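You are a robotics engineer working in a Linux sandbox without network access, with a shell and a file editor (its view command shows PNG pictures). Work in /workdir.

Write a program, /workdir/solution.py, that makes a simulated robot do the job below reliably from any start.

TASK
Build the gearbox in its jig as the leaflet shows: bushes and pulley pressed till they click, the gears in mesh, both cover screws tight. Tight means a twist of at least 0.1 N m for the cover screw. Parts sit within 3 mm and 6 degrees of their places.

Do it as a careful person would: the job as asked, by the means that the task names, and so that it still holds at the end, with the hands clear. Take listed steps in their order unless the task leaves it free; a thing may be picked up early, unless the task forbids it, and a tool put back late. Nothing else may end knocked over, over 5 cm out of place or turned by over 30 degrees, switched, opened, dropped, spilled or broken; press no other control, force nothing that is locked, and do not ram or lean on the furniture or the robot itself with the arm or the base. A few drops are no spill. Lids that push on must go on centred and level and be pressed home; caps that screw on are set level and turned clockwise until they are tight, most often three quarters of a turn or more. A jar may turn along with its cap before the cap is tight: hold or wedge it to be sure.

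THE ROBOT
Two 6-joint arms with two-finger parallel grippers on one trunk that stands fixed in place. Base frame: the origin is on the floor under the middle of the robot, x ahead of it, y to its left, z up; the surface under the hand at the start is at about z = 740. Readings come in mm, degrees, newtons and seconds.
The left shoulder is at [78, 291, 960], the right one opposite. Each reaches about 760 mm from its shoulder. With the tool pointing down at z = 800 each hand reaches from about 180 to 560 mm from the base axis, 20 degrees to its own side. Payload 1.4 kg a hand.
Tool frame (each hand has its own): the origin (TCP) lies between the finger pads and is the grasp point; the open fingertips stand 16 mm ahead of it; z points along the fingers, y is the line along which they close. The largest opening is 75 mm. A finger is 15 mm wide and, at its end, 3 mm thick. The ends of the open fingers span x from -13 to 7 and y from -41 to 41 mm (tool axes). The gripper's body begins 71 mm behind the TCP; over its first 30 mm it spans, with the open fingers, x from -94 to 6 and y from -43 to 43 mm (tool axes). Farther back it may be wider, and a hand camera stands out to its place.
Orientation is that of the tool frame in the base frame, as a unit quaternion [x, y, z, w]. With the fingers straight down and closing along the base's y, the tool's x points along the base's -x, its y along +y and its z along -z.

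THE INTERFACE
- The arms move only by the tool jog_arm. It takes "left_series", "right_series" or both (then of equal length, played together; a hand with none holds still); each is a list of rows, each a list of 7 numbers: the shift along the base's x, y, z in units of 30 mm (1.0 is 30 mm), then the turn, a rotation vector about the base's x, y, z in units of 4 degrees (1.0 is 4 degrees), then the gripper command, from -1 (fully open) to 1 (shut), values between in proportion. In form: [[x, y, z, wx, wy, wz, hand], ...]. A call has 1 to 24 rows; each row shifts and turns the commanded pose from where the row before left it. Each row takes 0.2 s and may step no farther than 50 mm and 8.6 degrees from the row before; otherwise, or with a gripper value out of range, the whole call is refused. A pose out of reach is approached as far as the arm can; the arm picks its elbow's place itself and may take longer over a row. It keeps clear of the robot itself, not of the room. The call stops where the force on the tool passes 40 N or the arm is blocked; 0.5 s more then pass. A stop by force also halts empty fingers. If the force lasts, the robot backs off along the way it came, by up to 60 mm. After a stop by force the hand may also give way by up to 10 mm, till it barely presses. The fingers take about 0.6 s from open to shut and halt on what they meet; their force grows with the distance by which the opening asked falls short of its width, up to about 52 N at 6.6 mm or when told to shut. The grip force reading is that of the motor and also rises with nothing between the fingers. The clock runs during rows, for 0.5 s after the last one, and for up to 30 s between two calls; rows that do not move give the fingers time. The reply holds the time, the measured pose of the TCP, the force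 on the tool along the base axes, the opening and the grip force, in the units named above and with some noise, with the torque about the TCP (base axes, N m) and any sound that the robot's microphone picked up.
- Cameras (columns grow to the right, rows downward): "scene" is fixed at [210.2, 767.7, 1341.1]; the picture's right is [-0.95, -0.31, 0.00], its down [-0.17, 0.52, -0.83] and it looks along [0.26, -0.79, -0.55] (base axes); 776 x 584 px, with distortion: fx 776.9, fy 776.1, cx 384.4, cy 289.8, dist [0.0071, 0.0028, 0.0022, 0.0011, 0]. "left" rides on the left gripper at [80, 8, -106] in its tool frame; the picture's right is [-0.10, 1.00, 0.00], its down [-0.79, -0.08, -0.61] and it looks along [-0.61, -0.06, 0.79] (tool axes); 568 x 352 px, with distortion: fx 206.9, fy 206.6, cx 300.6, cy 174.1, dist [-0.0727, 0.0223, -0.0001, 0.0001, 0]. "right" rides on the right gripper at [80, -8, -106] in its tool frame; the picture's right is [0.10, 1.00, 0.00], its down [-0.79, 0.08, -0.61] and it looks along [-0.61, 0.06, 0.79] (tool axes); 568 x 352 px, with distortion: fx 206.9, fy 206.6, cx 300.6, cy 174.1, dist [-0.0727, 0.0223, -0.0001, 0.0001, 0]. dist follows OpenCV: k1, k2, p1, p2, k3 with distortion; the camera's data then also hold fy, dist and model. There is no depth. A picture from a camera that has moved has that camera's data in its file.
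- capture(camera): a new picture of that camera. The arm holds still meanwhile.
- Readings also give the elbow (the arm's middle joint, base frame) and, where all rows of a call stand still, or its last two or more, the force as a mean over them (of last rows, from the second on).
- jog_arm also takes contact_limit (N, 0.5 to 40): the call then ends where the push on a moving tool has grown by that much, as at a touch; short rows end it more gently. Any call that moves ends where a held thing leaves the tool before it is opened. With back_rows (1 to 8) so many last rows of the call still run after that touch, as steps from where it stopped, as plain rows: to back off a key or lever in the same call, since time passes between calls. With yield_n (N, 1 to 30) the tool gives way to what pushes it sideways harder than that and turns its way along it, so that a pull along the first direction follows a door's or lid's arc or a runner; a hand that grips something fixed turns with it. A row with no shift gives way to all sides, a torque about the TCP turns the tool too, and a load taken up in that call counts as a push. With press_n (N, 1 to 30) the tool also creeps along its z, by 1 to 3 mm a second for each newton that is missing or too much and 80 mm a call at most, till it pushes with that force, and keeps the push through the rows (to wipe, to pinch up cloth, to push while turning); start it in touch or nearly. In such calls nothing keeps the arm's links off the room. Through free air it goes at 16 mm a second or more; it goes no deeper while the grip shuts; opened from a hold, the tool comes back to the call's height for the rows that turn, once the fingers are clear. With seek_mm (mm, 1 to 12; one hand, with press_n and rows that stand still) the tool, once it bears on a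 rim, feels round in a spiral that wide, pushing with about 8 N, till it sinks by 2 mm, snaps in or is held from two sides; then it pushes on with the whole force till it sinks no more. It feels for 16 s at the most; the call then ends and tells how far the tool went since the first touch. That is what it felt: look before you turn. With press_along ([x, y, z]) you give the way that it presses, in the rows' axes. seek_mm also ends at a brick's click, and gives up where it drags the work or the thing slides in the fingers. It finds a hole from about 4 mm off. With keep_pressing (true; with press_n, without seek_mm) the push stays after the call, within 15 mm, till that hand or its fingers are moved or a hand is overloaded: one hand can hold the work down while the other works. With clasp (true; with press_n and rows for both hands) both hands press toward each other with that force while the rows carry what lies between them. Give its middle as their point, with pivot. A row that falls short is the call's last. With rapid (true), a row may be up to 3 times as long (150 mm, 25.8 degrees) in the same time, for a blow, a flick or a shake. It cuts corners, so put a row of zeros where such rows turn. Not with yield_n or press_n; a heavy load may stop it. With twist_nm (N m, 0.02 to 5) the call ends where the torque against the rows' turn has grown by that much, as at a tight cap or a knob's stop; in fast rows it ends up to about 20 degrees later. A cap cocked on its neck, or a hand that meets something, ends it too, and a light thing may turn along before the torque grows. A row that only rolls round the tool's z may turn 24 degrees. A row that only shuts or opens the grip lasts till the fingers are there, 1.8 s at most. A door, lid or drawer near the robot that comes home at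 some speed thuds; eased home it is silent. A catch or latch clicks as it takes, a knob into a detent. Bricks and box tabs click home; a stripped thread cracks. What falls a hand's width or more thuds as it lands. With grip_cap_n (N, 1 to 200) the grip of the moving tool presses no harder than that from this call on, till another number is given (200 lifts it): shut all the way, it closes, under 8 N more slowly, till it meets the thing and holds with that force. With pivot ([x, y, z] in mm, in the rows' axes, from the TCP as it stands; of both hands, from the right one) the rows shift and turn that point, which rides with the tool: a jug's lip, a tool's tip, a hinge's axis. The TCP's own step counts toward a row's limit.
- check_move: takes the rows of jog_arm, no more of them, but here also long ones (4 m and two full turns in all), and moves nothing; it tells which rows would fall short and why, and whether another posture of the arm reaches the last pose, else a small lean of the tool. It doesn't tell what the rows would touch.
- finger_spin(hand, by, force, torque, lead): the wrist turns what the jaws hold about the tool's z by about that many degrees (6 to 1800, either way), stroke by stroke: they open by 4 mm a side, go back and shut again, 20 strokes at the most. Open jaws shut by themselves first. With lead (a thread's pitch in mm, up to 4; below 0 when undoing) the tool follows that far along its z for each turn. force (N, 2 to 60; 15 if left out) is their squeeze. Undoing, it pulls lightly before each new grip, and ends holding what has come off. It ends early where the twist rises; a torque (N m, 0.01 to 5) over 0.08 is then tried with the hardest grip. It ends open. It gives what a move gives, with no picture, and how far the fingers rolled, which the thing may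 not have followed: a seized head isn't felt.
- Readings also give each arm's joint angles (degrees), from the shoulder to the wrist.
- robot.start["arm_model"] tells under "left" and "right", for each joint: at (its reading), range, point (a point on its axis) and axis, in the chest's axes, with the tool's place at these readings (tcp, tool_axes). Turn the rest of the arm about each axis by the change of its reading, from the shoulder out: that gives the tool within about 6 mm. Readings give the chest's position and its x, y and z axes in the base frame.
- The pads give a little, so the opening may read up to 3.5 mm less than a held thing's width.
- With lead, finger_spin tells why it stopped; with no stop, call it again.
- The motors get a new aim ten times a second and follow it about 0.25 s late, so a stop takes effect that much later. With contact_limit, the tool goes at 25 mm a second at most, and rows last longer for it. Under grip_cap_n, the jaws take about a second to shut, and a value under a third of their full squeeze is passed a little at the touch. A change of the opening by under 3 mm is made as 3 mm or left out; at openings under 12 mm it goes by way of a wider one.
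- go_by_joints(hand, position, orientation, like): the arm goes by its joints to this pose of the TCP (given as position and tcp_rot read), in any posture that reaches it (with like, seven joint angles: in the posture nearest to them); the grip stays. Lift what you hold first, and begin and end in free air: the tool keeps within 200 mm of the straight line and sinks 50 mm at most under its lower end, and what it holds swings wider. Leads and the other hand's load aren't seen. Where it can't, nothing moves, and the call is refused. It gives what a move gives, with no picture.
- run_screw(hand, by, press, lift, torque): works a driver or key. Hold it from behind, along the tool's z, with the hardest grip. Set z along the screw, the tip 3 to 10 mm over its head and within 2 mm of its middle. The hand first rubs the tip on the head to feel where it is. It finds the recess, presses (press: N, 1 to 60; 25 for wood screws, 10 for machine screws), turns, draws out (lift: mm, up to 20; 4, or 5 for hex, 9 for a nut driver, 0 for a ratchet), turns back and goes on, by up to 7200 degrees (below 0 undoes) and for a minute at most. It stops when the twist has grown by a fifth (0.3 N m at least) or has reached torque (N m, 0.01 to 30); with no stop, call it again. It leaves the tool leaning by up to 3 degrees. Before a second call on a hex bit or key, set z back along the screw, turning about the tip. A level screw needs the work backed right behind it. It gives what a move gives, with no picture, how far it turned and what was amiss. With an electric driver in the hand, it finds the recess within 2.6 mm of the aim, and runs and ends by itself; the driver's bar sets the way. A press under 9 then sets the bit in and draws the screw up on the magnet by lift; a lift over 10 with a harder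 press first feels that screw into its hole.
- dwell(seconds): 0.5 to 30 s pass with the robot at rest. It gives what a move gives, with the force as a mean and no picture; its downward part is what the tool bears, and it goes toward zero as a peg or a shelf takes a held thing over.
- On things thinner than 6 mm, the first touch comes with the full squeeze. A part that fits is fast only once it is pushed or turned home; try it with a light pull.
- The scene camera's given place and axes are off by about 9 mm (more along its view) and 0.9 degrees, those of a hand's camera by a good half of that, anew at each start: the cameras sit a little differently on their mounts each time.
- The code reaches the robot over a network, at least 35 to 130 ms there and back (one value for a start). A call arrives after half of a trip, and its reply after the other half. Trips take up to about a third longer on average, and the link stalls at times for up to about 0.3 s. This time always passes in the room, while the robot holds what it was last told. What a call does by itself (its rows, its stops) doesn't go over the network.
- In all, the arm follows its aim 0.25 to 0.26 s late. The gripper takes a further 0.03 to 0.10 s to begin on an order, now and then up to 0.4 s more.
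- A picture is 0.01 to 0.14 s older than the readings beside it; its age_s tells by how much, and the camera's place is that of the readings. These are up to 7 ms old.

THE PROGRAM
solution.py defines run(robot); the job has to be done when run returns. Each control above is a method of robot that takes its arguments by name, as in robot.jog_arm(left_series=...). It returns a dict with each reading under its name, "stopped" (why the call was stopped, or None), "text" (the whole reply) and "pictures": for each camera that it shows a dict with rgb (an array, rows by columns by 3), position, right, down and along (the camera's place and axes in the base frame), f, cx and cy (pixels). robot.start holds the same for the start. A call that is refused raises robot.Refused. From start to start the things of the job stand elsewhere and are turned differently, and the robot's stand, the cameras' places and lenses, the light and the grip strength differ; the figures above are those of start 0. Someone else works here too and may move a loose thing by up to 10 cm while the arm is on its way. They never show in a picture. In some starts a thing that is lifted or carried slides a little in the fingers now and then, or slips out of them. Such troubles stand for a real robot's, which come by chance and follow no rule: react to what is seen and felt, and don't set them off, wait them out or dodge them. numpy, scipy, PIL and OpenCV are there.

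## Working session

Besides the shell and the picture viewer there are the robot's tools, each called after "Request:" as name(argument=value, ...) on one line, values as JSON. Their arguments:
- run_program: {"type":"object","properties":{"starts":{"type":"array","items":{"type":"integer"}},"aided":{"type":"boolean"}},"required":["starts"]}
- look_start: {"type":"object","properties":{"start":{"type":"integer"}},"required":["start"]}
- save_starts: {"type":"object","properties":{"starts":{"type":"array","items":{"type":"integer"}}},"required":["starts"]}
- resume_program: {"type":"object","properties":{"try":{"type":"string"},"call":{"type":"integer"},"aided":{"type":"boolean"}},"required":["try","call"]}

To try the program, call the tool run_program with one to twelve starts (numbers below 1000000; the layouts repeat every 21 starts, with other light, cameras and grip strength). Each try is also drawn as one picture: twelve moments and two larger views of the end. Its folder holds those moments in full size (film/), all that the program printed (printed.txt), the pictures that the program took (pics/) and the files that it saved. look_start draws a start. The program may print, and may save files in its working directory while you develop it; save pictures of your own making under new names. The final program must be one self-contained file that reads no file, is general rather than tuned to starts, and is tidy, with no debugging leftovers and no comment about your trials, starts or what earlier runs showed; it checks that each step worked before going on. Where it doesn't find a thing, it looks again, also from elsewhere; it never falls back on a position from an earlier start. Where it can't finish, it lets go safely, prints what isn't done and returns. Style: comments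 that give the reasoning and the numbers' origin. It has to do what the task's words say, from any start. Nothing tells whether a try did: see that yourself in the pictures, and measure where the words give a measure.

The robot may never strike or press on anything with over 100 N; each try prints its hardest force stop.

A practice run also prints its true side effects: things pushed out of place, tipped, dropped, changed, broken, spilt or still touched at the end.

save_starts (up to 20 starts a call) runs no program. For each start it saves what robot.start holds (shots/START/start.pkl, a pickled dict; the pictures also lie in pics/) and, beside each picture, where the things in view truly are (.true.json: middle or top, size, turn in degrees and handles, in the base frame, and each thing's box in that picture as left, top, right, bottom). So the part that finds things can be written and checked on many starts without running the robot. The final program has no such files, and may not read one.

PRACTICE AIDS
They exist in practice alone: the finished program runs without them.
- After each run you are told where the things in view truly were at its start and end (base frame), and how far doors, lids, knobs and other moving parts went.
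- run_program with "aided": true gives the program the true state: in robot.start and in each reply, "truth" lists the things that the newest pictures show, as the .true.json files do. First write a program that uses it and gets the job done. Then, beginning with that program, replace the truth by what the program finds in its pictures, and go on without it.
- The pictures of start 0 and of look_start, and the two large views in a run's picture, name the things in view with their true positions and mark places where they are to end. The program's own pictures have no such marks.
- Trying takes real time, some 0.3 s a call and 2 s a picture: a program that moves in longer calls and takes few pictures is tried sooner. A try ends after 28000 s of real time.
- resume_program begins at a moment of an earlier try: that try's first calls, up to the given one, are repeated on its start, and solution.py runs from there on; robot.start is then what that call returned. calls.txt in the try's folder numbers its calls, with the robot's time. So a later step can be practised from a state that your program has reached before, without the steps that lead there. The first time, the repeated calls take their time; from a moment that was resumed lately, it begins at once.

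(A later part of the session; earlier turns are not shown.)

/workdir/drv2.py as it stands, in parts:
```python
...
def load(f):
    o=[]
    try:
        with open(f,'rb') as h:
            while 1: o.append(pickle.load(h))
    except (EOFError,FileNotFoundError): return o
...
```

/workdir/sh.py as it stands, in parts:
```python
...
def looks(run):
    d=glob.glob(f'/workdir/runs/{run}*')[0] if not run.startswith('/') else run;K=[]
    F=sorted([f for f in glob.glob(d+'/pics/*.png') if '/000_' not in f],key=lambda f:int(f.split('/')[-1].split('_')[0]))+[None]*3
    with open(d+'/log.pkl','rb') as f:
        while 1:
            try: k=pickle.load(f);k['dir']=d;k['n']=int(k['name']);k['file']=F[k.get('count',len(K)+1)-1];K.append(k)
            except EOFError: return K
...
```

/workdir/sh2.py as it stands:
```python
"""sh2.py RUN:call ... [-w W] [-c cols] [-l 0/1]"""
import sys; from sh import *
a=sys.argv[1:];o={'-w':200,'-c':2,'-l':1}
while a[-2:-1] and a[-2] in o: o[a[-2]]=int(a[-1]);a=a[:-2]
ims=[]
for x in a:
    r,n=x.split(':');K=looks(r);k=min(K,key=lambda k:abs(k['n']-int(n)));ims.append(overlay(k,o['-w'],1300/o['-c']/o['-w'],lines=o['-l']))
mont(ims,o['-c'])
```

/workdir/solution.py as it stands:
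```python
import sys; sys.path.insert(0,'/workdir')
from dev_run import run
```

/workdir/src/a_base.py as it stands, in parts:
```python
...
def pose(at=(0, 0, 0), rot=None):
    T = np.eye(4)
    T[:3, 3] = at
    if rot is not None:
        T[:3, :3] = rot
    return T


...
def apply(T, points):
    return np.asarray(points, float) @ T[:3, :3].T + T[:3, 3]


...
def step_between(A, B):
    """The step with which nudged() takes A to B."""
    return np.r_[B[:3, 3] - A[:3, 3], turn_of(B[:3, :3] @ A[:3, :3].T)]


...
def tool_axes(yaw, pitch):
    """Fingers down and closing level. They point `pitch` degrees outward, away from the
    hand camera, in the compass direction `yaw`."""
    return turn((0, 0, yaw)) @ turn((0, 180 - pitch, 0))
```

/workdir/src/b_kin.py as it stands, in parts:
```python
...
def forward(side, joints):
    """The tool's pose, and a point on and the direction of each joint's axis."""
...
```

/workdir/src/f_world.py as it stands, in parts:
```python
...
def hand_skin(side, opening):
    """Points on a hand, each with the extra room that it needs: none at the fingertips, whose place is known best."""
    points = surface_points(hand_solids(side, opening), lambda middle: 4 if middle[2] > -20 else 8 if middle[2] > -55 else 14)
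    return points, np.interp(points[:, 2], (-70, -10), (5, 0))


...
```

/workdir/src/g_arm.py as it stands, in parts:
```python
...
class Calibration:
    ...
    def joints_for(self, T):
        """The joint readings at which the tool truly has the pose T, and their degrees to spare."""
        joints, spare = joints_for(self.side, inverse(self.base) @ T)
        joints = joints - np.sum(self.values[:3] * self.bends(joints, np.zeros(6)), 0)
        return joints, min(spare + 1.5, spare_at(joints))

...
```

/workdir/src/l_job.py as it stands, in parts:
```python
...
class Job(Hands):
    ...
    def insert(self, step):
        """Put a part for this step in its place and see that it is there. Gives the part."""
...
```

```bash
cd /workdir; f(){ awk -v a="#$2 " -v n=$3 'index($0,a){on=1} on&&n-->0' runs/033_start$1/log.txt | sed -E 's/ cpu[0-9]+//; s/ least[0-9.]+//g; s/ tilt [^ ]+//' | tr -s ' ' | grep -v '^look' | cut -c1-170; }; echo == 20; f 20 47 70
```

```text
== 20
===== rake bush [ 25.9 -96.6 0. ] #47 t83
===== driver r y10 p50 at[ 638. -158. 828.] room11.7 -> r y10 p50 at[ 692. -140. 827.] room30.0 #47 t83
at grasp [-0.2 -0.8 0.2 0.1 0.1 -0. ]
opening 25.8 28.0
in hand driver 0.7 [-0.1 -0.5 0.5 0.2 -0.1 -0.2] 25.8 true [ 648. -160. 835.] yaw -91.0 | err [0.6 0.5 0.1] lean 0.6
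in hand driver 0.72 [-0.1 -0.5 0.1 0.2 0. -0.2] 25.8 true [ 703. -143. 822.] yaw -92.0 | err [0.5 0.2 1.2] lean 0.2
locate bush 0.72 [-0.3 0.1 0. 0. 0. -0. ] 31
in hand driver 0.76 [-0.1 -0.3 0.1 0.1 -0. -0.2] 25.8 true [ 704. -143. 814.] yaw -92.0 | err [0.5 0.4 0.9] lean 0.2
hover [-0.3 0.4 -0.6 -0. -0.1 -0.1]
hooked 0 [-0.7 0.5 0.7]
===== aside driver r y10 p50 at[ 638. -158. 828.] room11.1 #65 t121
in hand driver 0.7 [-0.3 -0.1 0.5 0. -0.2 -0.1] 25.8 true [ 652. -160. 843.] yaw -92.0 | err [ 0.7 -0.2 0.2] lean 1.1
in hand driver 0.63 [ 0.7 -0.1 -0.5 0. 0.8 -0. ] 25.8 true [ 649. -161. 828.] yaw -92.0 | err [ 0.1 -0.1 0.5] lean 0.8
hover [ 0.3 0.2 0.3 -0. -0.2 0.2]
try 0 [-0.4 -0.1] [ 0.8 -0.3 26.6]
 pushed [-1.8 -0.6 17.6] [2.1 0.7 1.1]
early bush [ 725.2 -235.3 740. ] True
===== bush r y4 p50 at[ 718. -236. 762.] room12.6 -> r y40 p50 at[374. 18. 762.] room12.5 #75 t137
back out [0. 0. 8. 0. 0. 0.]
locate bush 0.14 [-0. 0.1 -0. -0. 0. -0. ] 101
LOST the bush is no longer where it was #78 t143
found again bush [ 725.2 -235.3 740. ] true [ 720. -200. 747.] yaw 16.0 | err [-1.5 -0.4 -0. ] lean 0.0
===== case l y12 p35 at[444. 200. 767.] room16.3 -> l y0 p35 at[580. 58. 777.] room9.3 #83 t147
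entry [0. 0. 8. 0. 0. 0.]
locate case 0.97 [ 0.4 0.1 -0.1 -0.1 -0.1 -0. ] 176
locate case 0.92 [ 0.1 -0.2 0.1 0.1 -0. 0.1] 119
at grasp [-0.3 -0.6 -0.2 0.1 0.2 -0.1]
opening 13.8 14.0
in hand case 0.59 [ 0.2 -0.1 -0.1 -0.1 -0. 0.1] 13.8 true [460. 138. 765.] yaw -78.0 | err [-0.6 -0.1 0.1] lean 1.9
in hand case 0.7 [ 0.2 -0.1 -0.1 -0.1 0.1 0.1] 13.8 true [587. -6. 776.] yaw -90.0 | err [ 0.1 -0.1 -0.1] lean 1.3
in hand case 0.62 [ 0.1 0. -0.2 -0.1 -0. 0.2] 13.8 true [590. -8. 771.] yaw -90.0 | err [-0. 0. -0.3] lean 0.4
hover [ 1.2 -1.4 0.3 -0.3 -0.3 0.3]
try 0 [-0.4 0. ] [0.6 1.2 6.6]
 pushed [-0.9 1.5 -0.3] [-2.5 2.5 -1.4]
down 0 -0.1 [-0.9 0. -1.4]
measure case 0.95 [ 0.2 -0.3 -0.1 -0.1 0.1 -0.3] true [590. -10. 763.] yaw -90.0 | err [ 0.2 -0.3 -0.1] lean 0.1
===== bush l y-49 p35 at[ 375. -104. 763.] room12.6 -> l y-30 p35 at[581. 27. 775.] room6.3 #109 t187
locate bush 0.82 [-0.1 -0.2 -0.2 0. -0. 0. ] 298
locate bush 0.9 [ 0.1 0.1 0.1 -0. 0. -0. ] 274
at grasp [-0.3 -0.2 -0. -0.2 -0.1 0. ]
opening 13.3 14.1
in hand bush 0.78 [-0.2 -0.2 -0.1 0. -0. -0. ] 13.3 true [ 385. -113. 768.] yaw -15.0 | err [-0.6 0. 0.5] lean 0.4
in hand bush 0.78 [-0.2 -0.2 -0.1 0. -0.1 -0. ] 13.3 true [589. 19. 781.] yaw 4.0 | err [0.7 0.2 0.6] lean 0.1
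in hand bush 0.87 [-0.2 -0.1 -0.1 0. -0.1 -0. ] 13.3 true [590. 21. 770.] yaw 4.0 | err [ 0.2 -0.4 -0.2] lean 0.2
hover [ 0.1 0.3 0.6 -0.1 -0.1 0.1]
try 0 [-0.3 0.2] [ 0.4 -1. 4. ]
 pushed [-0. -0.6 3.3] [-0.6 1.1 4.1]
 !! 130 heard: snap 
 pushed [-0.9 0.1 -0.8] [-0.7 0.5 3.5]
down 0.4 [-0.2 0. -0.7]
measure bush 0.83 [ 0. 0.1 0.1 -0. 0.1 0. ] true [590. 22. 759.] yaw 5.0 | err [ 0.1 -0.4 0.1] lean 0.1
pressed (np.float64(0.8292682926829268), np.float64(0.14863457990406914))
===== bush r y36 p50 at[ 707. -202. 762.] room6.0 -> r y0 p50 at[577. -7. 774.] room4.8 #136 t222
locate bush 0.58 [-1. -0.7 -0.2 -0. -0. 0. ] 268
locate bush 0.54 [-0.1 -1. -0.3 -0. 0. 0. ] 267
locate bush 0.56 [-0.7 0.8 -0.3 -0. -0. 0. ] 229
at grasp [-1.2 0.2 1.3 -0.1 -0.2 0.3]
opening 0.0 14.1
LOST the bush is not between the fingers #149 t246
back out [-11.3 -19.6 22.6 0. 0. 0. ]
back out [ 0. 0. 24. 0. 0. 0.]
back out [0. 0. 8. 0. 0. 0.]
found again bush [ 711.7 -198.3 740. ] true [ 739. -195. 747.] yaw -47.0 | err [ 0.2 -0.6 0. ] lean 0.0
===== rake bush [-20. -34.6 0. ] #157 t262
===== driver r y0 p55 at[ 637. -157. 828.] room17.1 -> r y0 p55 at[ 726. -193. 827.] room30.0 #157 t262
at grasp [-0.4 0.2 -0.4 0.2 0. 0. ]
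opening 26.2 28.0
```

```bash
cd /workdir; f(){ awk -v a="#$2 " -v n=$3 'index($0,a){on=1} on&&n-->0' runs/033_start$1/log.txt | sed -E 's/ cpu[0-9]+//; s/ least[0-9.]+//g; s/ tilt [^ ]+//' | tr -s ' ' | grep -v '^look' | cut -c1-170; }; echo == 16; f 16 922 22; echo == 10; f 10 460 8; echo == 7; f 7 430 9; echo == 9;  grep -B5 -A3 '^LOST' runs/033_start9/log.txt | tr -s ' ' | cut -c1-170; echo == 17; grep -B5 -A3 '^LOST' runs/033_start17/log.txt | tr -s ' ' | cut -c1-170; echo == 15; f 15 417 32
```

```text
== 16
===== screw r y25 p-20 at[ 392. -113. 758.] room5.9 -> r y20 p65 at[ 593. -121. 820.] room13.4 #922 t1446
back out [0. 0. 8. 0. 0. 0.]
locate screw 0.48 [-0. 0.3 -0. 0. 0. -1.3] 178
locate screw 0.45 [-0.2 -0.5 0. -0. -0. 0.9] 170
LOST the screw is no longer where it was #928 t1458
back out [ 0. 0. 16. 0. 0. 0.]
back out [ 0. 0. 24. 0. 0. 0.]
found again screw [ 362.9 -126.8 740. ] true [ 356. -132. 742.] yaw 165.0 | err [8.8 4.5 1.7] lean 85.0
===== screw l y-160 p-25 at[ 364. -125. 758.] room5.8 -> l y-40 p60 at[ 595. -109. 820.] room7.8 #935 t1466
locate screw 0.46 [-0.2 0.6 0. 0. 0. 1.4] 76
locate screw 0.45 [-0.1 -1. 0. 0. -0. -1.5] 49
LOST the screw is no longer where it was #941 t1479
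back out [ 0. 0. 16. 0. 0. 0.]
back out [ 0. 0. 24. 0. 0. 0.]
found again screw [ 394.8 -113.5 740. ] true [ 356. -132. 742.] yaw 165.0 | err [4.4 2.4 1.7] lean 85.0
===== screw r y23 p-20 at[ 389. -115. 758.] room5.9 -> r y20 p65 at[ 593. -121. 820.] room13.4 #950 t1496
locate screw 0.44 [-0.1 -0.2 -0. -0. -0. 0.1] 163
FAILED the screw lies the other way round #952 t1500
===== screw l y-159 p-25 at[ 355. -129. 758.] room5.8 -> l y-40 p60 at[ 595. -109. 820.] room7.8 #953 t1500
locate screw 0.68 [-1. 0.2 0. -0. 0. 1.2] 72
locate screw 0.7 [ 0. 0.4 0. 0. -0. 1.2] 44
at grasp [-0.7 0. -0.6 0.1 0.1 -0.2]
== 10
===== screw r y0 p20 at[ 444. -116. 758.] room6.2 -> r y59 p20 at[383. 20. 758.] room6.2 #460 t640
locate screw 0.41 [ 1.3 1.6 0.3 -0. 0. -1.8] 308
LOST the screw is no longer where it was #462 t648
back out [ 0. 0. 24. 0. 0. 0.]
found again screw [ 478.3 -116. 740. ] true [457. -77. 744.] yaw -1.0 | err [-0.2 0.6 -0.3] lean 85.0
===== screw r y0 p20 at[ 445. -114. 758.] room6.2 -> r y59 p20 at[383. 20. 758.] room6.2 #468 t659
locate screw 0.46 [ 0.7 0.8 0.1 -0. 0. 0.3] 313
== 7
===== cover r y0 p60 at[473. 170. 759.] room10.8 -> r y90 p60 at[597. -64. 795.] room10.8 #430 t562
back out [ 0. 0. 16. 0. 0. 0.]
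locate cover 0.02 [ 0. 0.2 0. 0. 0. -0.8] 29
LOST the cover is no longer where it was #434 t573
back out [ 0. 0. 16. 0. 0. 0.]
found again cover [482. 170. 740.] true [551. 198. 751.] yaw 1.0 | err [-0.4 0.5 0.5] lean 0.0
===== cover l y1 p25 at[554. 203. 762.] room11.1 -> l y14 p25 at[479. 169. 762.] room11.1 #441 t585
entry [ 0. 0. 16. 0. 0. 0.]
locate cover 0.93 [-0.6 0.5 -0.3 -0. -0.1 -0.9] 209
== 9
down -0.6 [-5.4 3.8 0.4]
measure spacer 0.84 [-0. -0.2 0.2 0. 0.1 -0. ] true [540. -42. 771.] tilt 0 yaw 130.0 | err [-0. 0.3 -0.3] lean 0.1
===== blue gear r y27 p25 at[ 437. -168. 765.] room14.1 least0.2 -> r y20 p25 at[538. -64. 800.] room6.5 least0.4 #377 t542 cpu37
back out [0. 0. 8. 0. 0. 0.]
locate blue gear 0.0 [0. 0. 0. 0. 0. 0.] 471
LOST the blue gear is no longer where it was #381 t552 cpu38
back out [0. 0. 8. 0. 0. 0.]
back out [0. 0. 8. 0. 0. 0.]
found again blue gear [ 439.7 -166.6 740. ] true [363. -83. 748.] tilt 0 yaw -62.0 | err [-1.1 1. 0.5] lean 0.0
== 17
try 0 [ 0. -0.4] [-0.2 -0.5 2.5]
down 0 0.2 [ 0.1 1.1 -0.4]
measure case 0.89 [ 0.5 0.2 0. -0.2 -0.1 0. ] true [490. -60. 763.] tilt 0 yaw -90.0 | err [0.5 0.3 0. ] lean 0.2
===== bush l y-23 p25 at[505. 146. 764.] room12.4 least0.2 -> l y-40 p25 at[501. -5. 776.] room6.4 least0.3 #79 t136 cpu18
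locate bush 0.0 [0. 0. 0. 0. 0. 0.] 374
LOST the bush is no longer where it was #82 t144 cpu18
back out [ 0. 0. 16. 0. 0. 0.]
found again bush [508. 144.2 740. ] true [560. 56. 747.] tilt 0 yaw -33.0 | err [0.1 0.2 0. ] lean 0.0
===== bush l y-29 p30 at[570. 80. 764.] room12.5 least0.3 -> l y-40 p30 at[501. -4. 776.] room6.5 least0.2 #88 t152 cpu19
== 15
===== screw l y59 p-30 at[361. 114. 757.] room5.9 -> l y-19 p55 at[518. 112. 820.] room12.5 #417 t610
back out [-2.8 -4.9 5.7 0. 0. 0. ]
locate screw 0.66 [-3. -1. -0.1 0. -0. 4.1] 314
locate screw 0.66 [ 0.1 -0. 0.1 -0. 0. -0.1] 309
at grasp [ 0.7 -0.2 -0.1 -0.1 -0.1 -0.3]
opening 9.4 9.6
in hand screw 0.58 [ 0.4 0.4 0.2 -0.1 0. 0.1] 9.4 true [361. 95. 764.] yaw 152.0 | err [ 0.1 0.8 -0.3] lean 85.0
in hand screw 0.51 [-0. 0.1 -0. -0. -0. 0. ] 9.4 true [549. 102. 823.] yaw 89.0 | err [-8.4 2.9 0.8] lean 0.3
in hand screw 0.48 [-0. 0. -0. -0. -0. 0.] 9.4 true [549. 102. 819.] yaw 89.0 | err [-8. 2.7 0.8] lean 0.3
slid? 0.57 [ 5.3 0.1 5.1 -0. -4. 0. ]
hover [ 0.7 -0.4 1.3 0. 0.1 0. ]
try 0 [-0.4 0.1] [ 2.1 -0.1 12.8]
 pushed [ 3. -0.7 12.6] [-0.6 -0.2 1.5]
 pushed [ 2.9 -0.6 12.1] [-1.7 0.6 2.8]
try 1 [-1.5 0.5] [-0.1 -0.1 12.4]
 pushed [ 0.6 -0.2 12.6] [-1. -0.2 1.8]
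 pushed [ 0.7 -0.1 12.6] [-0.3 0.7 3.2]
try 2 [ 0.8 -0.3] [ 3.7 -1.4 13.2]
 pushed [ 3.9 -1. 12.4] [-2.2 0.3 1.8]
 pushed [ 4. -0.6 12.5] [ 0.8 -1.8 1.5]
try 3 [-2.6 1. ] [-0.7 0.4 12.5]
 pushed [ 0.2 0.1 12.4] [-1.9 0.2 1.1]
 pushed [ 0.1 0.1 12.2] [-0.6 0.5 2.1]
in hand screw 0.53 [-0.1 0.1 -0.1 -0. -0. 0. ] 9.4 true [549. 101. 821.] yaw 88.0 | err [-8. 3.4 0.5] lean 0.4
hover [-0.2 -0.1 0.4 -0.1 -0.1 0.1]
try 4 [-0.2 1.3] [ 1.8 0.2 12.7]
 pushed [ 2.1 0.1 12.5] [-1.7 -0.3 1.8]
 pushed [ 2.3 0.3 12.3] [-0.4 0. 0.9]
try 5 [-1. -0.9] [ 2.2 -0.9 12.4]
 pushed [ 2.5 -1.2 12.5] [-1. 0. 0.9]
 pushed [ 2.5 -1.4 12.3] [-1.1 1. 2.1]
```

```bash
cd /workdir; python - <<'E'
from sh import *
for r,a,b in (('033_start20',55,170),('033_start15',425,445)):
    print(r,[(k['n'],k['held']) for k in looks(r) if a<=k['n']<=b])
E
grep -A14 '#157' runs/033_start20/log.txt | tail -12 | tr -s ' ' | cut -c1-160; grep 'in hand screw' runs/033_start15/log.txt | head -3 | tr -s ' '; python sh2.py 033_start20:59 033_start20:65 033_start20:143 033_start20:146 033_start15:432 033_start15:436 -w 240 -c 3
```

```text
033_start20 [(56, 'driver'), (58, 'driver'), (59, 'driver'), (61, 'driver'), (67, 'driver'), (69, 'driver'), (78, None), (79, None), (81, None), (83, None), (86, None), (88, None), (90, None), (93, 'case'), (95, 'case'), (97, 'case'), (99, 'case'), (109, None), (111, None), (113, None), (117, 'bush'), (119, 'bush'), (121, 'bush'), (123, 'bush'), (136, None), (139, None), (141, None), (143, None), (150, None), (155, None), (157, None), (159, None), (161, None), (166, 'driver'), (168, None)]
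033_start15 [(426, 'screw'), (428, 'screw'), (430, 'screw'), (432, 'screw')]
===== rake bush [-20. -34.6 0. ] #157 t262 cpu32
===== driver r y0 p55 at[ 637. -157. 828.] room17.1 least0.2 -> r y0 p55 at[ 726. -193. 827.] room30.0 least1.5 #157 t262 cpu32
at grasp [-0.4 0.2 -0.4 0.2 0. 0. ]
opening 26.2 28.0
 !! 167 stopped in row 10 (right hand): the held thing left the tool; the commanded pose is now the measured one
LOST the driver slipped out of the fingers #167 t280 cpu32
back out [ 0. 39.2 7.8 0. 0. 0. ]
look right 492 579 [-0.2 2.2 -0.8 0.2 0. 0.2] False 492
look right 203 256 [ 1.8 0.6 0.8 0.2 -0.1 -0.1] False 203
END calls 253 pics 96 t 446.7 cpu 41.62 MB 294
in hand screw 0.61 [ 0.2 -0. 0.1 0. 0. 0. ] 3.1 true [ 582. -170. 762.] tilt 84 yaw 96.0 | err [ 3.3 -1. -0.6] lean 85.5
in hand screw 0.75 [ 0.1 0.2 0. -0. -0. 0. ] 3.1 true [363. 96. 759.] tilt 83 yaw 164.0 | err [1.8 2.7 0.2] lean 84.5
in hand screw 0.64 [-0. 0.2 -0. -0. -0.1 0. ] 3.1 true [362. 95. 748.] tilt 84 yaw 163.0 | err [ 1.9 2.1 -0.2] lean 85.0
```

View /workdir/v/a.png

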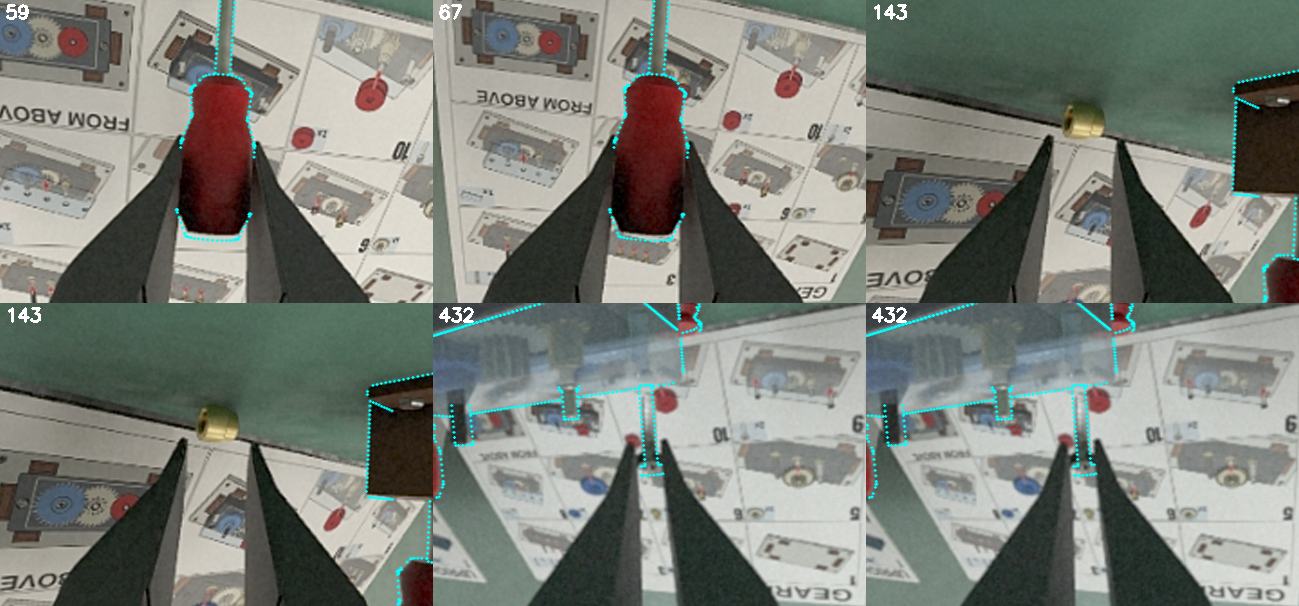

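```bash
cd /workdir; grep 'in hand screw' runs/033_start15/log.txt | sed -n '4,12p' | tr -s ' ' | cut -c1-170; grep -h 'found again bush' runs/033_start20/log.txt | tr -s ' '; echo; for s in 2 7 8 13 9 16 17 3 10 15; do echo -n "$s: "; grep 'in hand screw' runs/033_start$s/log.txt | tr -s ' ' | sed -E 's/\[ /[/g' | awk '{for(i=1;i<=NF;i++){if($i=="tilt")t=$(i+1); if($i=="lean")l=$(i+1); if($i=="err")e=$(i+1)" "$(i+2)" "$(i+3)}; if(l<45) printf "%s t%s %s; ",$4,t,e}' | cut -c1-330; echo; done; for s in 2 7 8 13 9 16 17 3 10 15 11; do echo -n "$s tries: "; awk '/^=====/{if(n)printf "%s%d ",p,n; n=0;p=substr($2,1,3)} /^try/{n++} END{if(n)printf "%s%d",p,n; print ""}' runs/033_start$s/log.txt; done
```

```text
in hand screw 0.58 [ 0.4 0.4 0.2 -0.1 0. 0.1] 9.4 true [361. 95. 764.] tilt 84 yaw 152.0 | err [ 0.1 0.8 -0.3] lean 85.0
in hand screw 0.51 [-0. 0.1 -0. -0. -0. 0. ] 9.4 true [549. 102. 823.] tilt 28 yaw 89.0 | err [-8.4 2.9 0.8] lean 0.3
in hand screw 0.48 [-0. 0. -0. -0. -0. 0.] 9.4 true [549. 102. 819.] tilt 28 yaw 89.0 | err [-8. 2.7 0.8] lean 0.3
in hand screw 0.53 [-0.1 0.1 -0.1 -0. -0. 0. ] 9.4 true [549. 101. 821.] tilt 29 yaw 88.0 | err [-8. 3.4 0.5] lean 0.4
in hand screw 0.52 [-0.1 0.1 -0.1 -0. -0. 0. ] 9.4 true [548. 103. 820.] tilt 29 yaw 88.0 | err [-8.3 2.9 0.8] lean 0.4
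in hand screw 0.56 [-0. 0. 0. -0. -0. 0.] 9.4 true [555. 98. 822.] tilt 29 yaw 88.0 | err [-8.7 3.6 0.5] lean 0.6
in hand screw 0.44 [-0. 0.3 0. -0.1 -0. 0.1] 9.4 true [349. 39. 753.] tilt 55 yaw 130.0 | err [-1.2 0.4 9.7] lean 84.2
in hand screw 0.44 [ 0. 0.2 0.1 -0.1 -0. 0.1] 9.4 true [349. 39. 751.] tilt 57 yaw 130.0 | err [-0.6 -0. 8.4] lean 85.0
in hand screw 0.49 [ 0.2 -0.2 0.1 -0. 0. -0. ] 3.1 true [ 614. -238. 762.] tilt 84 yaw 125.0 | err [-0.5 -0. -0.3] lean 85.2
found again bush [ 725.2 -235.3 740. ] true [ 720. -200. 747.] tilt 90 yaw 16.0 | err [-1.5 -0.4 -0. ] lean 0.0
found again bush [ 711.7 -198.3 740. ] true [ 739. -195. 747.] tilt 90 yaw -47.0 | err [ 0.2 -0.6 0. ] lean 0.0

2: 0.59 t2 [0.3 0.8 -0.4]; 0.62 t1 [0.2 0.8 -0.2]; 0.4 t3 [-0.4 0.3 0.6]; 0.44 t4 [0.3 0.2 0.5]; 

7: 0.2 t2 [1.3 -0.3 -0.3]; 0.15 t2 [0.7 -0.7 -0.5]; 

8: 0.33 t0 [1.5 0.3 -1.5]; 0.43 t0 [1.1 1. -1.4]; 

13: 0.45 t4 [0.9 -0.7 0.3]; 0.55 t4 [-0.1 -1. -0.1]; 

9: 0.38 t2 [0.3 -1.3 0.8]; 0.49 t2 [0.5 -0.8 0.5]; 

16: 0.55 t2 [0.5 0. 0.1]; 0.52 t2 [0.4 -0.8 0.1]; 0.41 t2 [-1. 1.3 0.6]; 0.16 t5 [-0.4 1.4 0.; 

17: 0.33 t1 [0.8 -0.4 -0.7]; 0.44 t1 [0.8 0. -0.8]; 

3: 0.74 t1 [0.3 -0.6 0.1]; 0.74 t1 [0.9 -0.3 0.4]; 0.53 t2 [0.3 -0.4 0.1]; 0.43 t2 [1.1 -0.7 1.2]; 

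10: 0.52 t2 [-0.1 -0.1 -0.; 0.44 t2 [-0.2 -0.8 0.2]; 0.45 t3 [0.2 0. 1.3]; 0.39 t3 [-0.1 0.6 1.5]; 

15: 0.51 t28 [-8.4 2.9 0.8]; 0.48 t28 [-8. 2.7 0.8]; 0.53 t29 [-8. 3.4 0.5]; 0.52 t29 [-8.3 2.9 0.8]; 0.56 t29 [-8.7 3.6 0.5]; 0.66 t3 [0.2 -0.1 -0.4]; 0.64 t3 [0.1 -0.4 0.3]; 0.45 t2 [0.1 0.6 1.2]; 0.58 t2 [0.3 0.3 0.9]; 

2 tries: asi1 cas1 bus1 bus1 bus2 ste1 sho1 bla1 cre1 pin1 spa2 blu2 cov1 scr1 scr1 pul1
7 tries: cas1 bus1 bus1 bus1 ste1 sho1 bla1 cre1 pin1 spa2 blu1 cov1 scr1
8 tries: cas1 bus1 bus2 bus2 bus1 ste1 sho1 bla1 cre1 pin1 spa1 blu1 cov1 scr1 
13 tries: cas1 bus2 bus1 bus2 ste1 sho1 bla1 cre1 pin1 spa1 blu2 cov1 scr1 
9 tries: cas1 bus1 bus1 bus2 ste1 sho1 bla1 cre1 pin1 spa1 blu1 cov1 scr1
16 tries: cas1 bus1 bus1 bus2 ste1 sho1 bla1 cre1 pin1 spa1 blu2 cov1 scr1 scr1
17 tries: cas1 bus1 bus1 bus1 ste1 sho1 bla1 cre1 pin1 spa1 blu1 cov1 scr1
3 tries: cas1 bus2 bus4 bus1 ste1 sho1 bla1 cre1 pin1 spa1 blu1 cov1 scr1 scr2 pul1
10 tries: cas1 bus1 bus1 bus1 ste1 sho2 bla2 cre1 pin1 spa1 blu2 cov1 scr4 scr1
15 tries: cas1 bus1 bus1 bus1 ste1 sho1 bla1 cre1 pin1 spa1 blu1 cov1 scr16 scr3 scr1
11 tries: cas1 bus1 bus1 bus1 ste1 sho1 bla1 cre1 pin1 spa2 blu1 cov1 
```

```bash
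cd /workdir; cat > ex18.py <<'E'
import sys,pickle;sys.path.insert(0,'/workdir/src')
from j_plan import *
def run(robot):
    g=np.random.default_rng(int(abs(robot.start['left_position'][0])*10));out=[]
    while len(out)<260:
        side=SIDES[g.integers(2)];T=pose((g.uniform(240,400),g.uniform(-380,380),g.uniform(755,900)),tool_axes(g.uniform(-180,180),g.uniform(-45,60)))
        j,sp=joints_for(side,T)
        if sp<4 or min(apply(T,hand_skin(side,20)[0])[:,0].min(),forward(side,j)[1][3:,0].min()-40)>215: continue
        S=pose(robot.start[side+'_position'],Rotation.from_quat(robot.start[side+'_tcp_rot']).as_matrix());j0=joints_for(side,S)[0];rows=[]
        for s in np.linspace(0,1,9)[1:]:
            N=forward(side,j0+s*(j-j0))[0];rows.append([*map(float,step_between(S,N)/[30,30,30,4,4,4]),0.5]);S=N
        try: r=robot.check_move(**{side+'_series':rows})
        except robot.Refused as e: r=dict(text='REF '+str(e))
        out.append((side,T,r['text']))
    pickle.dump(out,open('cm.pkl','wb'))
E
sed -i 's/from dev_run import/from ex18 import/' solution.py
```

```text
(no output)
```

Request:
run_program(starts=[0,1])

```text
start 0: the program ran to its end; ended at 12 s after 260 calls; force stops 0; side effects: none; picture: runs/034_start0/film.png
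truly, at the start (base frame, mm): gearbox case middle [391.0, 157.0, 753.0], turned -94.0 degrees; stepped shaft middle [380.0, -160.0, 774.0], turned -90.0 degrees; short shaft middle [415.0, -160.0, 767.0], turned -90.0 degrees; black shaft middle [450.0, -160.0, 777.0], turned -90.0 degrees; brass pinion middle [394.0, -211.0, 753.0], turned 7.0 degrees; cream double gear middle [415.0, 25.0, 753.0], turned 174.0 degrees; gear spacer middle [403.0, -34.0, 744.0], turned 98.0 degrees; blue gear middle [612.0, -216.0, 748.0], turned -130.0 degrees; gearbox cover middle [556.0, 287.0, 751.0], turned 40.0 degrees; flanged bush middle [338.0, -68.0, 747.0], turned -143.0 degrees; flanged bush middle [347.0, 279.0, 747.0], turned 52.0 degrees; flanged bush middle [534.0, -105.0, 747.0], turned -109.0 degrees; cover screw middle [457.0, 132.0, 744.0], turned 156.0 degrees; cover screw middle [626.0, 36.0, 744.0], turned -154.0 degrees; red pulley middle [584.0, 177.0, 747.0], turned 82.0 degrees; long socket screw middle [384.0, -272.0, 806.0], turned -90.0 degrees
truly, at the end (base frame, mm): gearbox case middle [391.0, 157.0, 753.0], turned -94.0 degrees; stepped shaft middle [380.0, -160.0, 774.0], turned -90.0 degrees; short shaft middle [415.0, -160.0, 767.0], turned -90.0 degrees; black shaft middle [450.0, -160.0, 777.0], turned -90.0 degrees; brass pinion middle [394.0, -211.0, 753.0], turned 7.0 degrees; cream double gear middle [415.0, 25.0, 753.0], turned 174.0 degrees; gear spacer middle [403.0, -34.0, 744.0], turned 98.0 degrees; blue gear middle [612.0, -216.0, 748.0], turned -130.0 degrees; gearbox cover middle [556.0, 287.0, 751.0], turned 40.0 degrees; flanged bush middle [338.0, -68.0, 747.0], turned -143.0 degrees; flanged bush middle [347.0, 279.0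, 747.0], turned 52.0 degrees; flanged bush middle [534.0, -105.0, 747.0], turned -109.0 degrees; cover screw middle [457.0, 132.0, 744.0], turned 156.0 degrees; cover screw middle [626.0, 36.0, 744.0], turned -154.0 degrees; red pulley middle [584.0, 177.0, 747.0], turned 82.0 degrees; long socket screw middle [384.0, -272.0, 806.0], turned -90.0 degrees

start 1: the program ran to its end; ended at 16 s after 260 calls; force stops 0; side effects: none; picture: runs/034_start1/film.png
truly, at the start (base frame, mm): gearbox case middle [411.0, 159.0, 753.0], turned -96.0 degrees; stepped shaft middle [430.0, -210.0, 774.0], turned -90.0 degrees; short shaft middle [465.0, -210.0, 767.0], turned -90.0 degrees; black shaft middle [500.0, -210.0, 777.0], turned -90.0 degrees; brass pinion middle [670.0, -70.0, 753.0], turned 168.0 degrees; cream double gear middle [424.0, -41.0, 753.0], turned -55.0 degrees; gear spacer middle [473.0, 79.0, 744.0], turned -139.0 degrees; blue gear middle [633.0, -266.0, 748.0], turned 18.0 degrees; gearbox cover middle [567.0, 183.0, 751.0], turned -102.0 degrees; flanged bush middle [377.0, -278.0, 747.0], turned -42.0 degrees; flanged bush middle [504.0, -57.0, 747.0], turned 131.0 degrees; flanged bush middle [481.0, 39.0, 747.0], turned -95.0 degrees; cover screw middle [537.0, -131.0, 744.0], turned 106.0 degrees; cover screw middle [526.0, 18.0, 744.0], turned -129.0 degrees; red pulley middle [655.0, 160.0, 747.0], turned -33.0 degrees; guide column middle [435.0, -390.0, 794.0], turned -90.0 degrees
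truly, at the end (base frame, mm): gearbox case middle [411.0, 159.0, 753.0], turned -96.0 degrees; stepped shaft middle [430.0, -210.0, 774.0], turned -90.0 degrees; short shaft middle [465.0, -210.0, 767.0], turned -90.0 degrees; black shaft middle [500.0, -210.0, 777.0], turned -90.0 degrees; brass pinion middle [670.0, -70.0, 753.0], turned 168.0 degrees; cream double gear middle [424.0, -41.0, 753.0], turned -55.0 degrees; gear spacer middle [473.0, 79.0, 744.0], turned -139.0 degrees; blue gear middle [633.0, -266.0, 748.0], turned 18.0 degrees; gearbox cover middle [567.0, 183.0, 751.0], turned -102.0 degrees; flanged bush middle [377.0, -278.0, 747.0], turned -42.0 degrees; flanged bush middle [504.0, -57.0, 747.0], turned 131.0 degrees; flanged bush middle [481.0, 39.0, 747.0], turned -95.0 degrees; cover screw middle [537.0, -131.0, 744.0], turned 106.0 degrees; cover screw middle [526.0, 18.0, 744.0], turned -129.0 degrees; red pulley middle [655.0, 160.0, 747.0], turned -33.0 degrees; guide column middle [435.0, -390.0, 794.0], turned -90.0 degrees
```

```bash
cd /workdir; sed -i 's/from ex18 import/from dev_run import/' solution.py; python - <<'E'
import sys,pickle,re;sys.path.insert(0,'/workdir/src')
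from j_plan import *
np.set_printoptions(precision=0,suppress=True,linewidth=200)
D=pickle.load(open('runs/034_start0/cm.pkl','rb'))+pickle.load(open('runs/034_start1/cm.pkl','rb'))
import collections
print(collections.Counter(re.sub(r'[-0-9.]+','N',t)[:150] for s,T,t in D).most_common(4))
print([t for s,T,t in D if 'body' in t][0])
bad=[(s,T,t) for s,T,t in D if 'body' in t];ok=[(s,T,t) for s,T,t in D if 'short' not in t and 'REF' not in t]
bad+=[('left',pose((276,-12,757),tool_axes(-149,-30)),'8'),('right',pose((301,-221,757),tool_axes(158,-40)),'13')]
print(len(bad),len(ok))
def pts(s,T):
    j=joints_for(s,T)[0];p=forward(s,j)[1];return apply(T,hand_skin(s,20)[0]),p
for name,L in(('bad',bad),('ok',ok)):
    R=[]
    for s,T,t in L:
        h,p=pts(s,T);i=h[:,0].argmin();R.append([*h[i],*p[4],*p[3],joints_for(s,T)[0][0]*(1 if s=='left' else -1),int(re.findall(r'row (\d)',t+' row 9')[0])])
    R=np.array(R);R=R[np.argsort(R[:,0]*(-1 if name=='bad' else 1))];print(name);print(R[:22])
E
```

```text
[('every row is in reach', 381), ("right hand would fall short: row N (row N: the arm would meet the robot's body; short by N mm and N degrees; no clear posture reaches the last pose fr", 29), ("left hand would fall short: row N (row N: the arm would meet the robot's body; short by N mm and N degrees; no clear posture reaches the last pose fro", 20), ('right hand would fall short: row N, N, N (row N: the arm would meet the other arm; short by N mm and N degrees; no clear posture reaches the last pose', 9)]
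left hand would fall short: row 8 (row 8: the arm would meet the robot's body; short by 8.0 mm and 7.0 degrees; no clear posture reaches the last pose from here; it does with the tool turned by [14.0, 5.0, 3.0] degrees about the base axes)
68 381
bad
[[ 171.  330.  882.  221.  317.  960.  217.  317. 1034.    6.    8.]
 [ 160.  163.  880.  212.  144.  956.  210.  147. 1030.  -46.    8.]
 [ 157. -264.  866.  216. -273.  939.  211. -274. 1013.  -10.    8.]
 [ 156. -144.  869.  221. -136.  936.  221. -136. 1010.  -46.    8.]
 [ 156.  153.  831.  202.  143.  912.  211.  133.  985.  -48.    8.]
 [ 156. -133.  859.  212. -172.  959.  212. -172. 1033.  -72.    8.]
 [ 155.  113.  951.  195.  124.  937.  211.  104. 1006.  -52.    8.]
 [ 149.  101.  903.  190.   96.  887.  199.  124.  955.  -72.    8.]
 [ 149.  287.  831.  230.  284.  970.  180.  289. 1024.   -5.    8.]
 [ 149.  -99.  880.  206. -104.  992.  189. -126. 1061.  -53.    8.]
 [ 148.  181.  882.  191.  164.  963.  195.  161. 1037.  -46.    8.]
 [ 145. -206.  825.  240. -274.  933.  221. -277. 1005.   -8.    8.]
 [ 145.  276.  859.  198.  275.  936.  189.  276. 1010.  -10.    8.]
 [ 144.   68.  835.  238.   87.  963.  225.   59. 1031.  -65.    8.]
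 [ 143.  217.  822.  212.  215.  926.  166.  241.  978.  -29.    8.]
 [ 143. -246.  885.  189. -235.  966.  188. -236. 1040.  -27.    8.]
 [ 143. -355.  833.  213. -295.  964.  175. -296. 1027.   -2.    8.]
 [ 142.  463.  805.  189.  470.  885.  198.  481.  958.   53.    8.]
 [ 141.  143.  901.  190.  114.  976.  188.  117. 1050.  -55.    8.]
 [ 141.   85.  821.  246.   93.  942.  228.  113. 1011.  -48.    7.]
 [ 141.  284.  815.  236.  267.  942.  193.  275. 1002.  -11.    8.]
 [ 141.  212.  913.  183.  216.  901.  180.  205.  974.  -77.    8.]]
ok
[[  86.  124.  925.  182.  117. 1053.  179.  104. 1126.  -74.    9.]
 [  87.   99.  872.  197.   89.  987.  187.  104. 1059.  -57.    9.]
 [  89.   31.  927.  164.   34. 1028.  161.   42. 1101.  -69.    9.]
 [ 101. -357.  916.  229. -372. 1011.  206. -363. 1081.   23.    9.]
 [ 103.  130.  906.  197.   93. 1030.  177.  123. 1095.  -57.    9.]
 [ 103.  297.  897.  226.  266.  996.  200.  272. 1065.  -11.    9.]
 [ 103.  340.  871.  227.  324.  972.  200.  320. 1041.    8.    9.]
 [ 109.  -15.  873.  235.   13.  967.  233.   16. 1040.  -59.    9.]
 [ 113. -169.  918.  209. -131. 1040.  213. -144. 1113.  -71.    9.]
 [ 116.  152.  986.  251.  131. 1071.  239.  142. 1143.  -41.    9.]
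 [ 117.  -57.  909.  170.  -52. 1022.  152.  -93. 1081.  -66.    9.]
 [ 119.  -56.  903.  203.  -98. 1032.  191.  -64. 1097.  -70.    9.]
 [ 119.  -12.  937.  248.   33. 1019.  247.   35. 1093.  -55.    9.]
 [ 120.  -79.  857.  208.  -70.  990.  195.  -89. 1061.  -57.    9.]
 [ 120. -225.  895.  254. -221.  981.  238. -228. 1053.  -22.    9.]
 [ 121.    5.  947.  230.    3. 1064.  224.   -7. 1137.  -61.    9.]
 [ 122.  176.  887.  233.  169. 1002.  228.  157. 1075.  -70.    9.]
 [ 125.  211.  976.  253.  180. 1068.  234.  192. 1138.  -32.    9.]
 [ 126. -164.  977.  181. -143. 1050.  180. -145. 1124.  -52.    9.]
 [ 127. -256.  910.  181. -246.  986.  174. -249. 1059.  -24.    9.]
 [ 129.  227.  914.  170.  197.  993.  163.  204. 1066.  -43.    9.]
 [ 130. -309.  907.  189. -276. 1012.  135. -286. 1062.  -10.    9.]]
```

```bash
cd /workdir; python - <<'E'
import sys,pickle,re;sys.path.insert(0,'/workdir/src')
from j_plan import *
np.set_printoptions(precision=0,suppress=True,linewidth=200)
D=pickle.load(open('runs/034_start0/cm.pkl','rb'))+pickle.load(open('runs/034_start1/cm.pkl','rb'))
bad=[(s,T) for s,T,t in D if 'body' in t]+[('left',pose((276,-12,757),tool_axes(-149,-30))),('right',pose((301,-221,757),tool_axes(158,-40)))];ok=[(s,T) for s,T,t in D if 'every' in t]
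f=lambda L:np.array([[apply(T,WRIST_IN_TOOL)[0],apply(T,(80,0,-120))[0]] for s,T in L])
B,O=f(bad),f(ok);print(B[-2:]);print(B[np.argsort(-B[:,0])][:8].tolist());print(B[np.argsort(-B[:,1])][:14].round().tolist())
for w,c in((250,0),(260,0),(240,190),(235,185),(230,180),(215,190),(260,190)): print(w,c,'bad let through',((B[:,0]>w)&(B[:,1]>c)).sum(),'ok kept',((O[:,0]>w)&(O[:,1]>c)).sum(),len(O))
print(np.sort(O[O[:,0]>255][:,1])[:20])
E
```

```text
[[172. 284.]
 [171. 286.]]
[[263.2425287406201, 162.63641745611062], [245.7020146196739, 165.40824447863804], [240.3315587059876, 179.51155130120475], [238.2214931939934, 162.6623463208963], [238.06562195582677, 167.32022508365034], [236.2926573217777, 153.95276538231818], [236.0160190812224, 164.4112736227527], [233.35735644588874, 148.5483065145255]]
[[212.0, 334.0], [221.0, 323.0], [212.0, 319.0], [183.0, 314.0], [190.0, 312.0], [163.0, 296.0], [169.0, 296.0], [180.0, 295.0], [164.0, 289.0], [182.0, 289.0], [171.0, 286.0], [216.0, 286.0], [172.0, 284.0], [153.0, 284.0]]
250 0 bad let through 1 ok kept 246 381
260 0 bad let through 1 ok kept 205 381
240 190 bad let through 0 ok kept 263 381
235 185 bad let through 0 ok kept 280 381
230 180 bad let through 0 ok kept 294 381
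215 190 bad let through 3 ok kept 294 381
260 190 bad let through 0 ok kept 186 381
[161. 164. 165. 171. 172. 176. 177. 178. 179. 179. 182. 182. 184. 185. 186. 186. 187. 188. 188. 189.]
```

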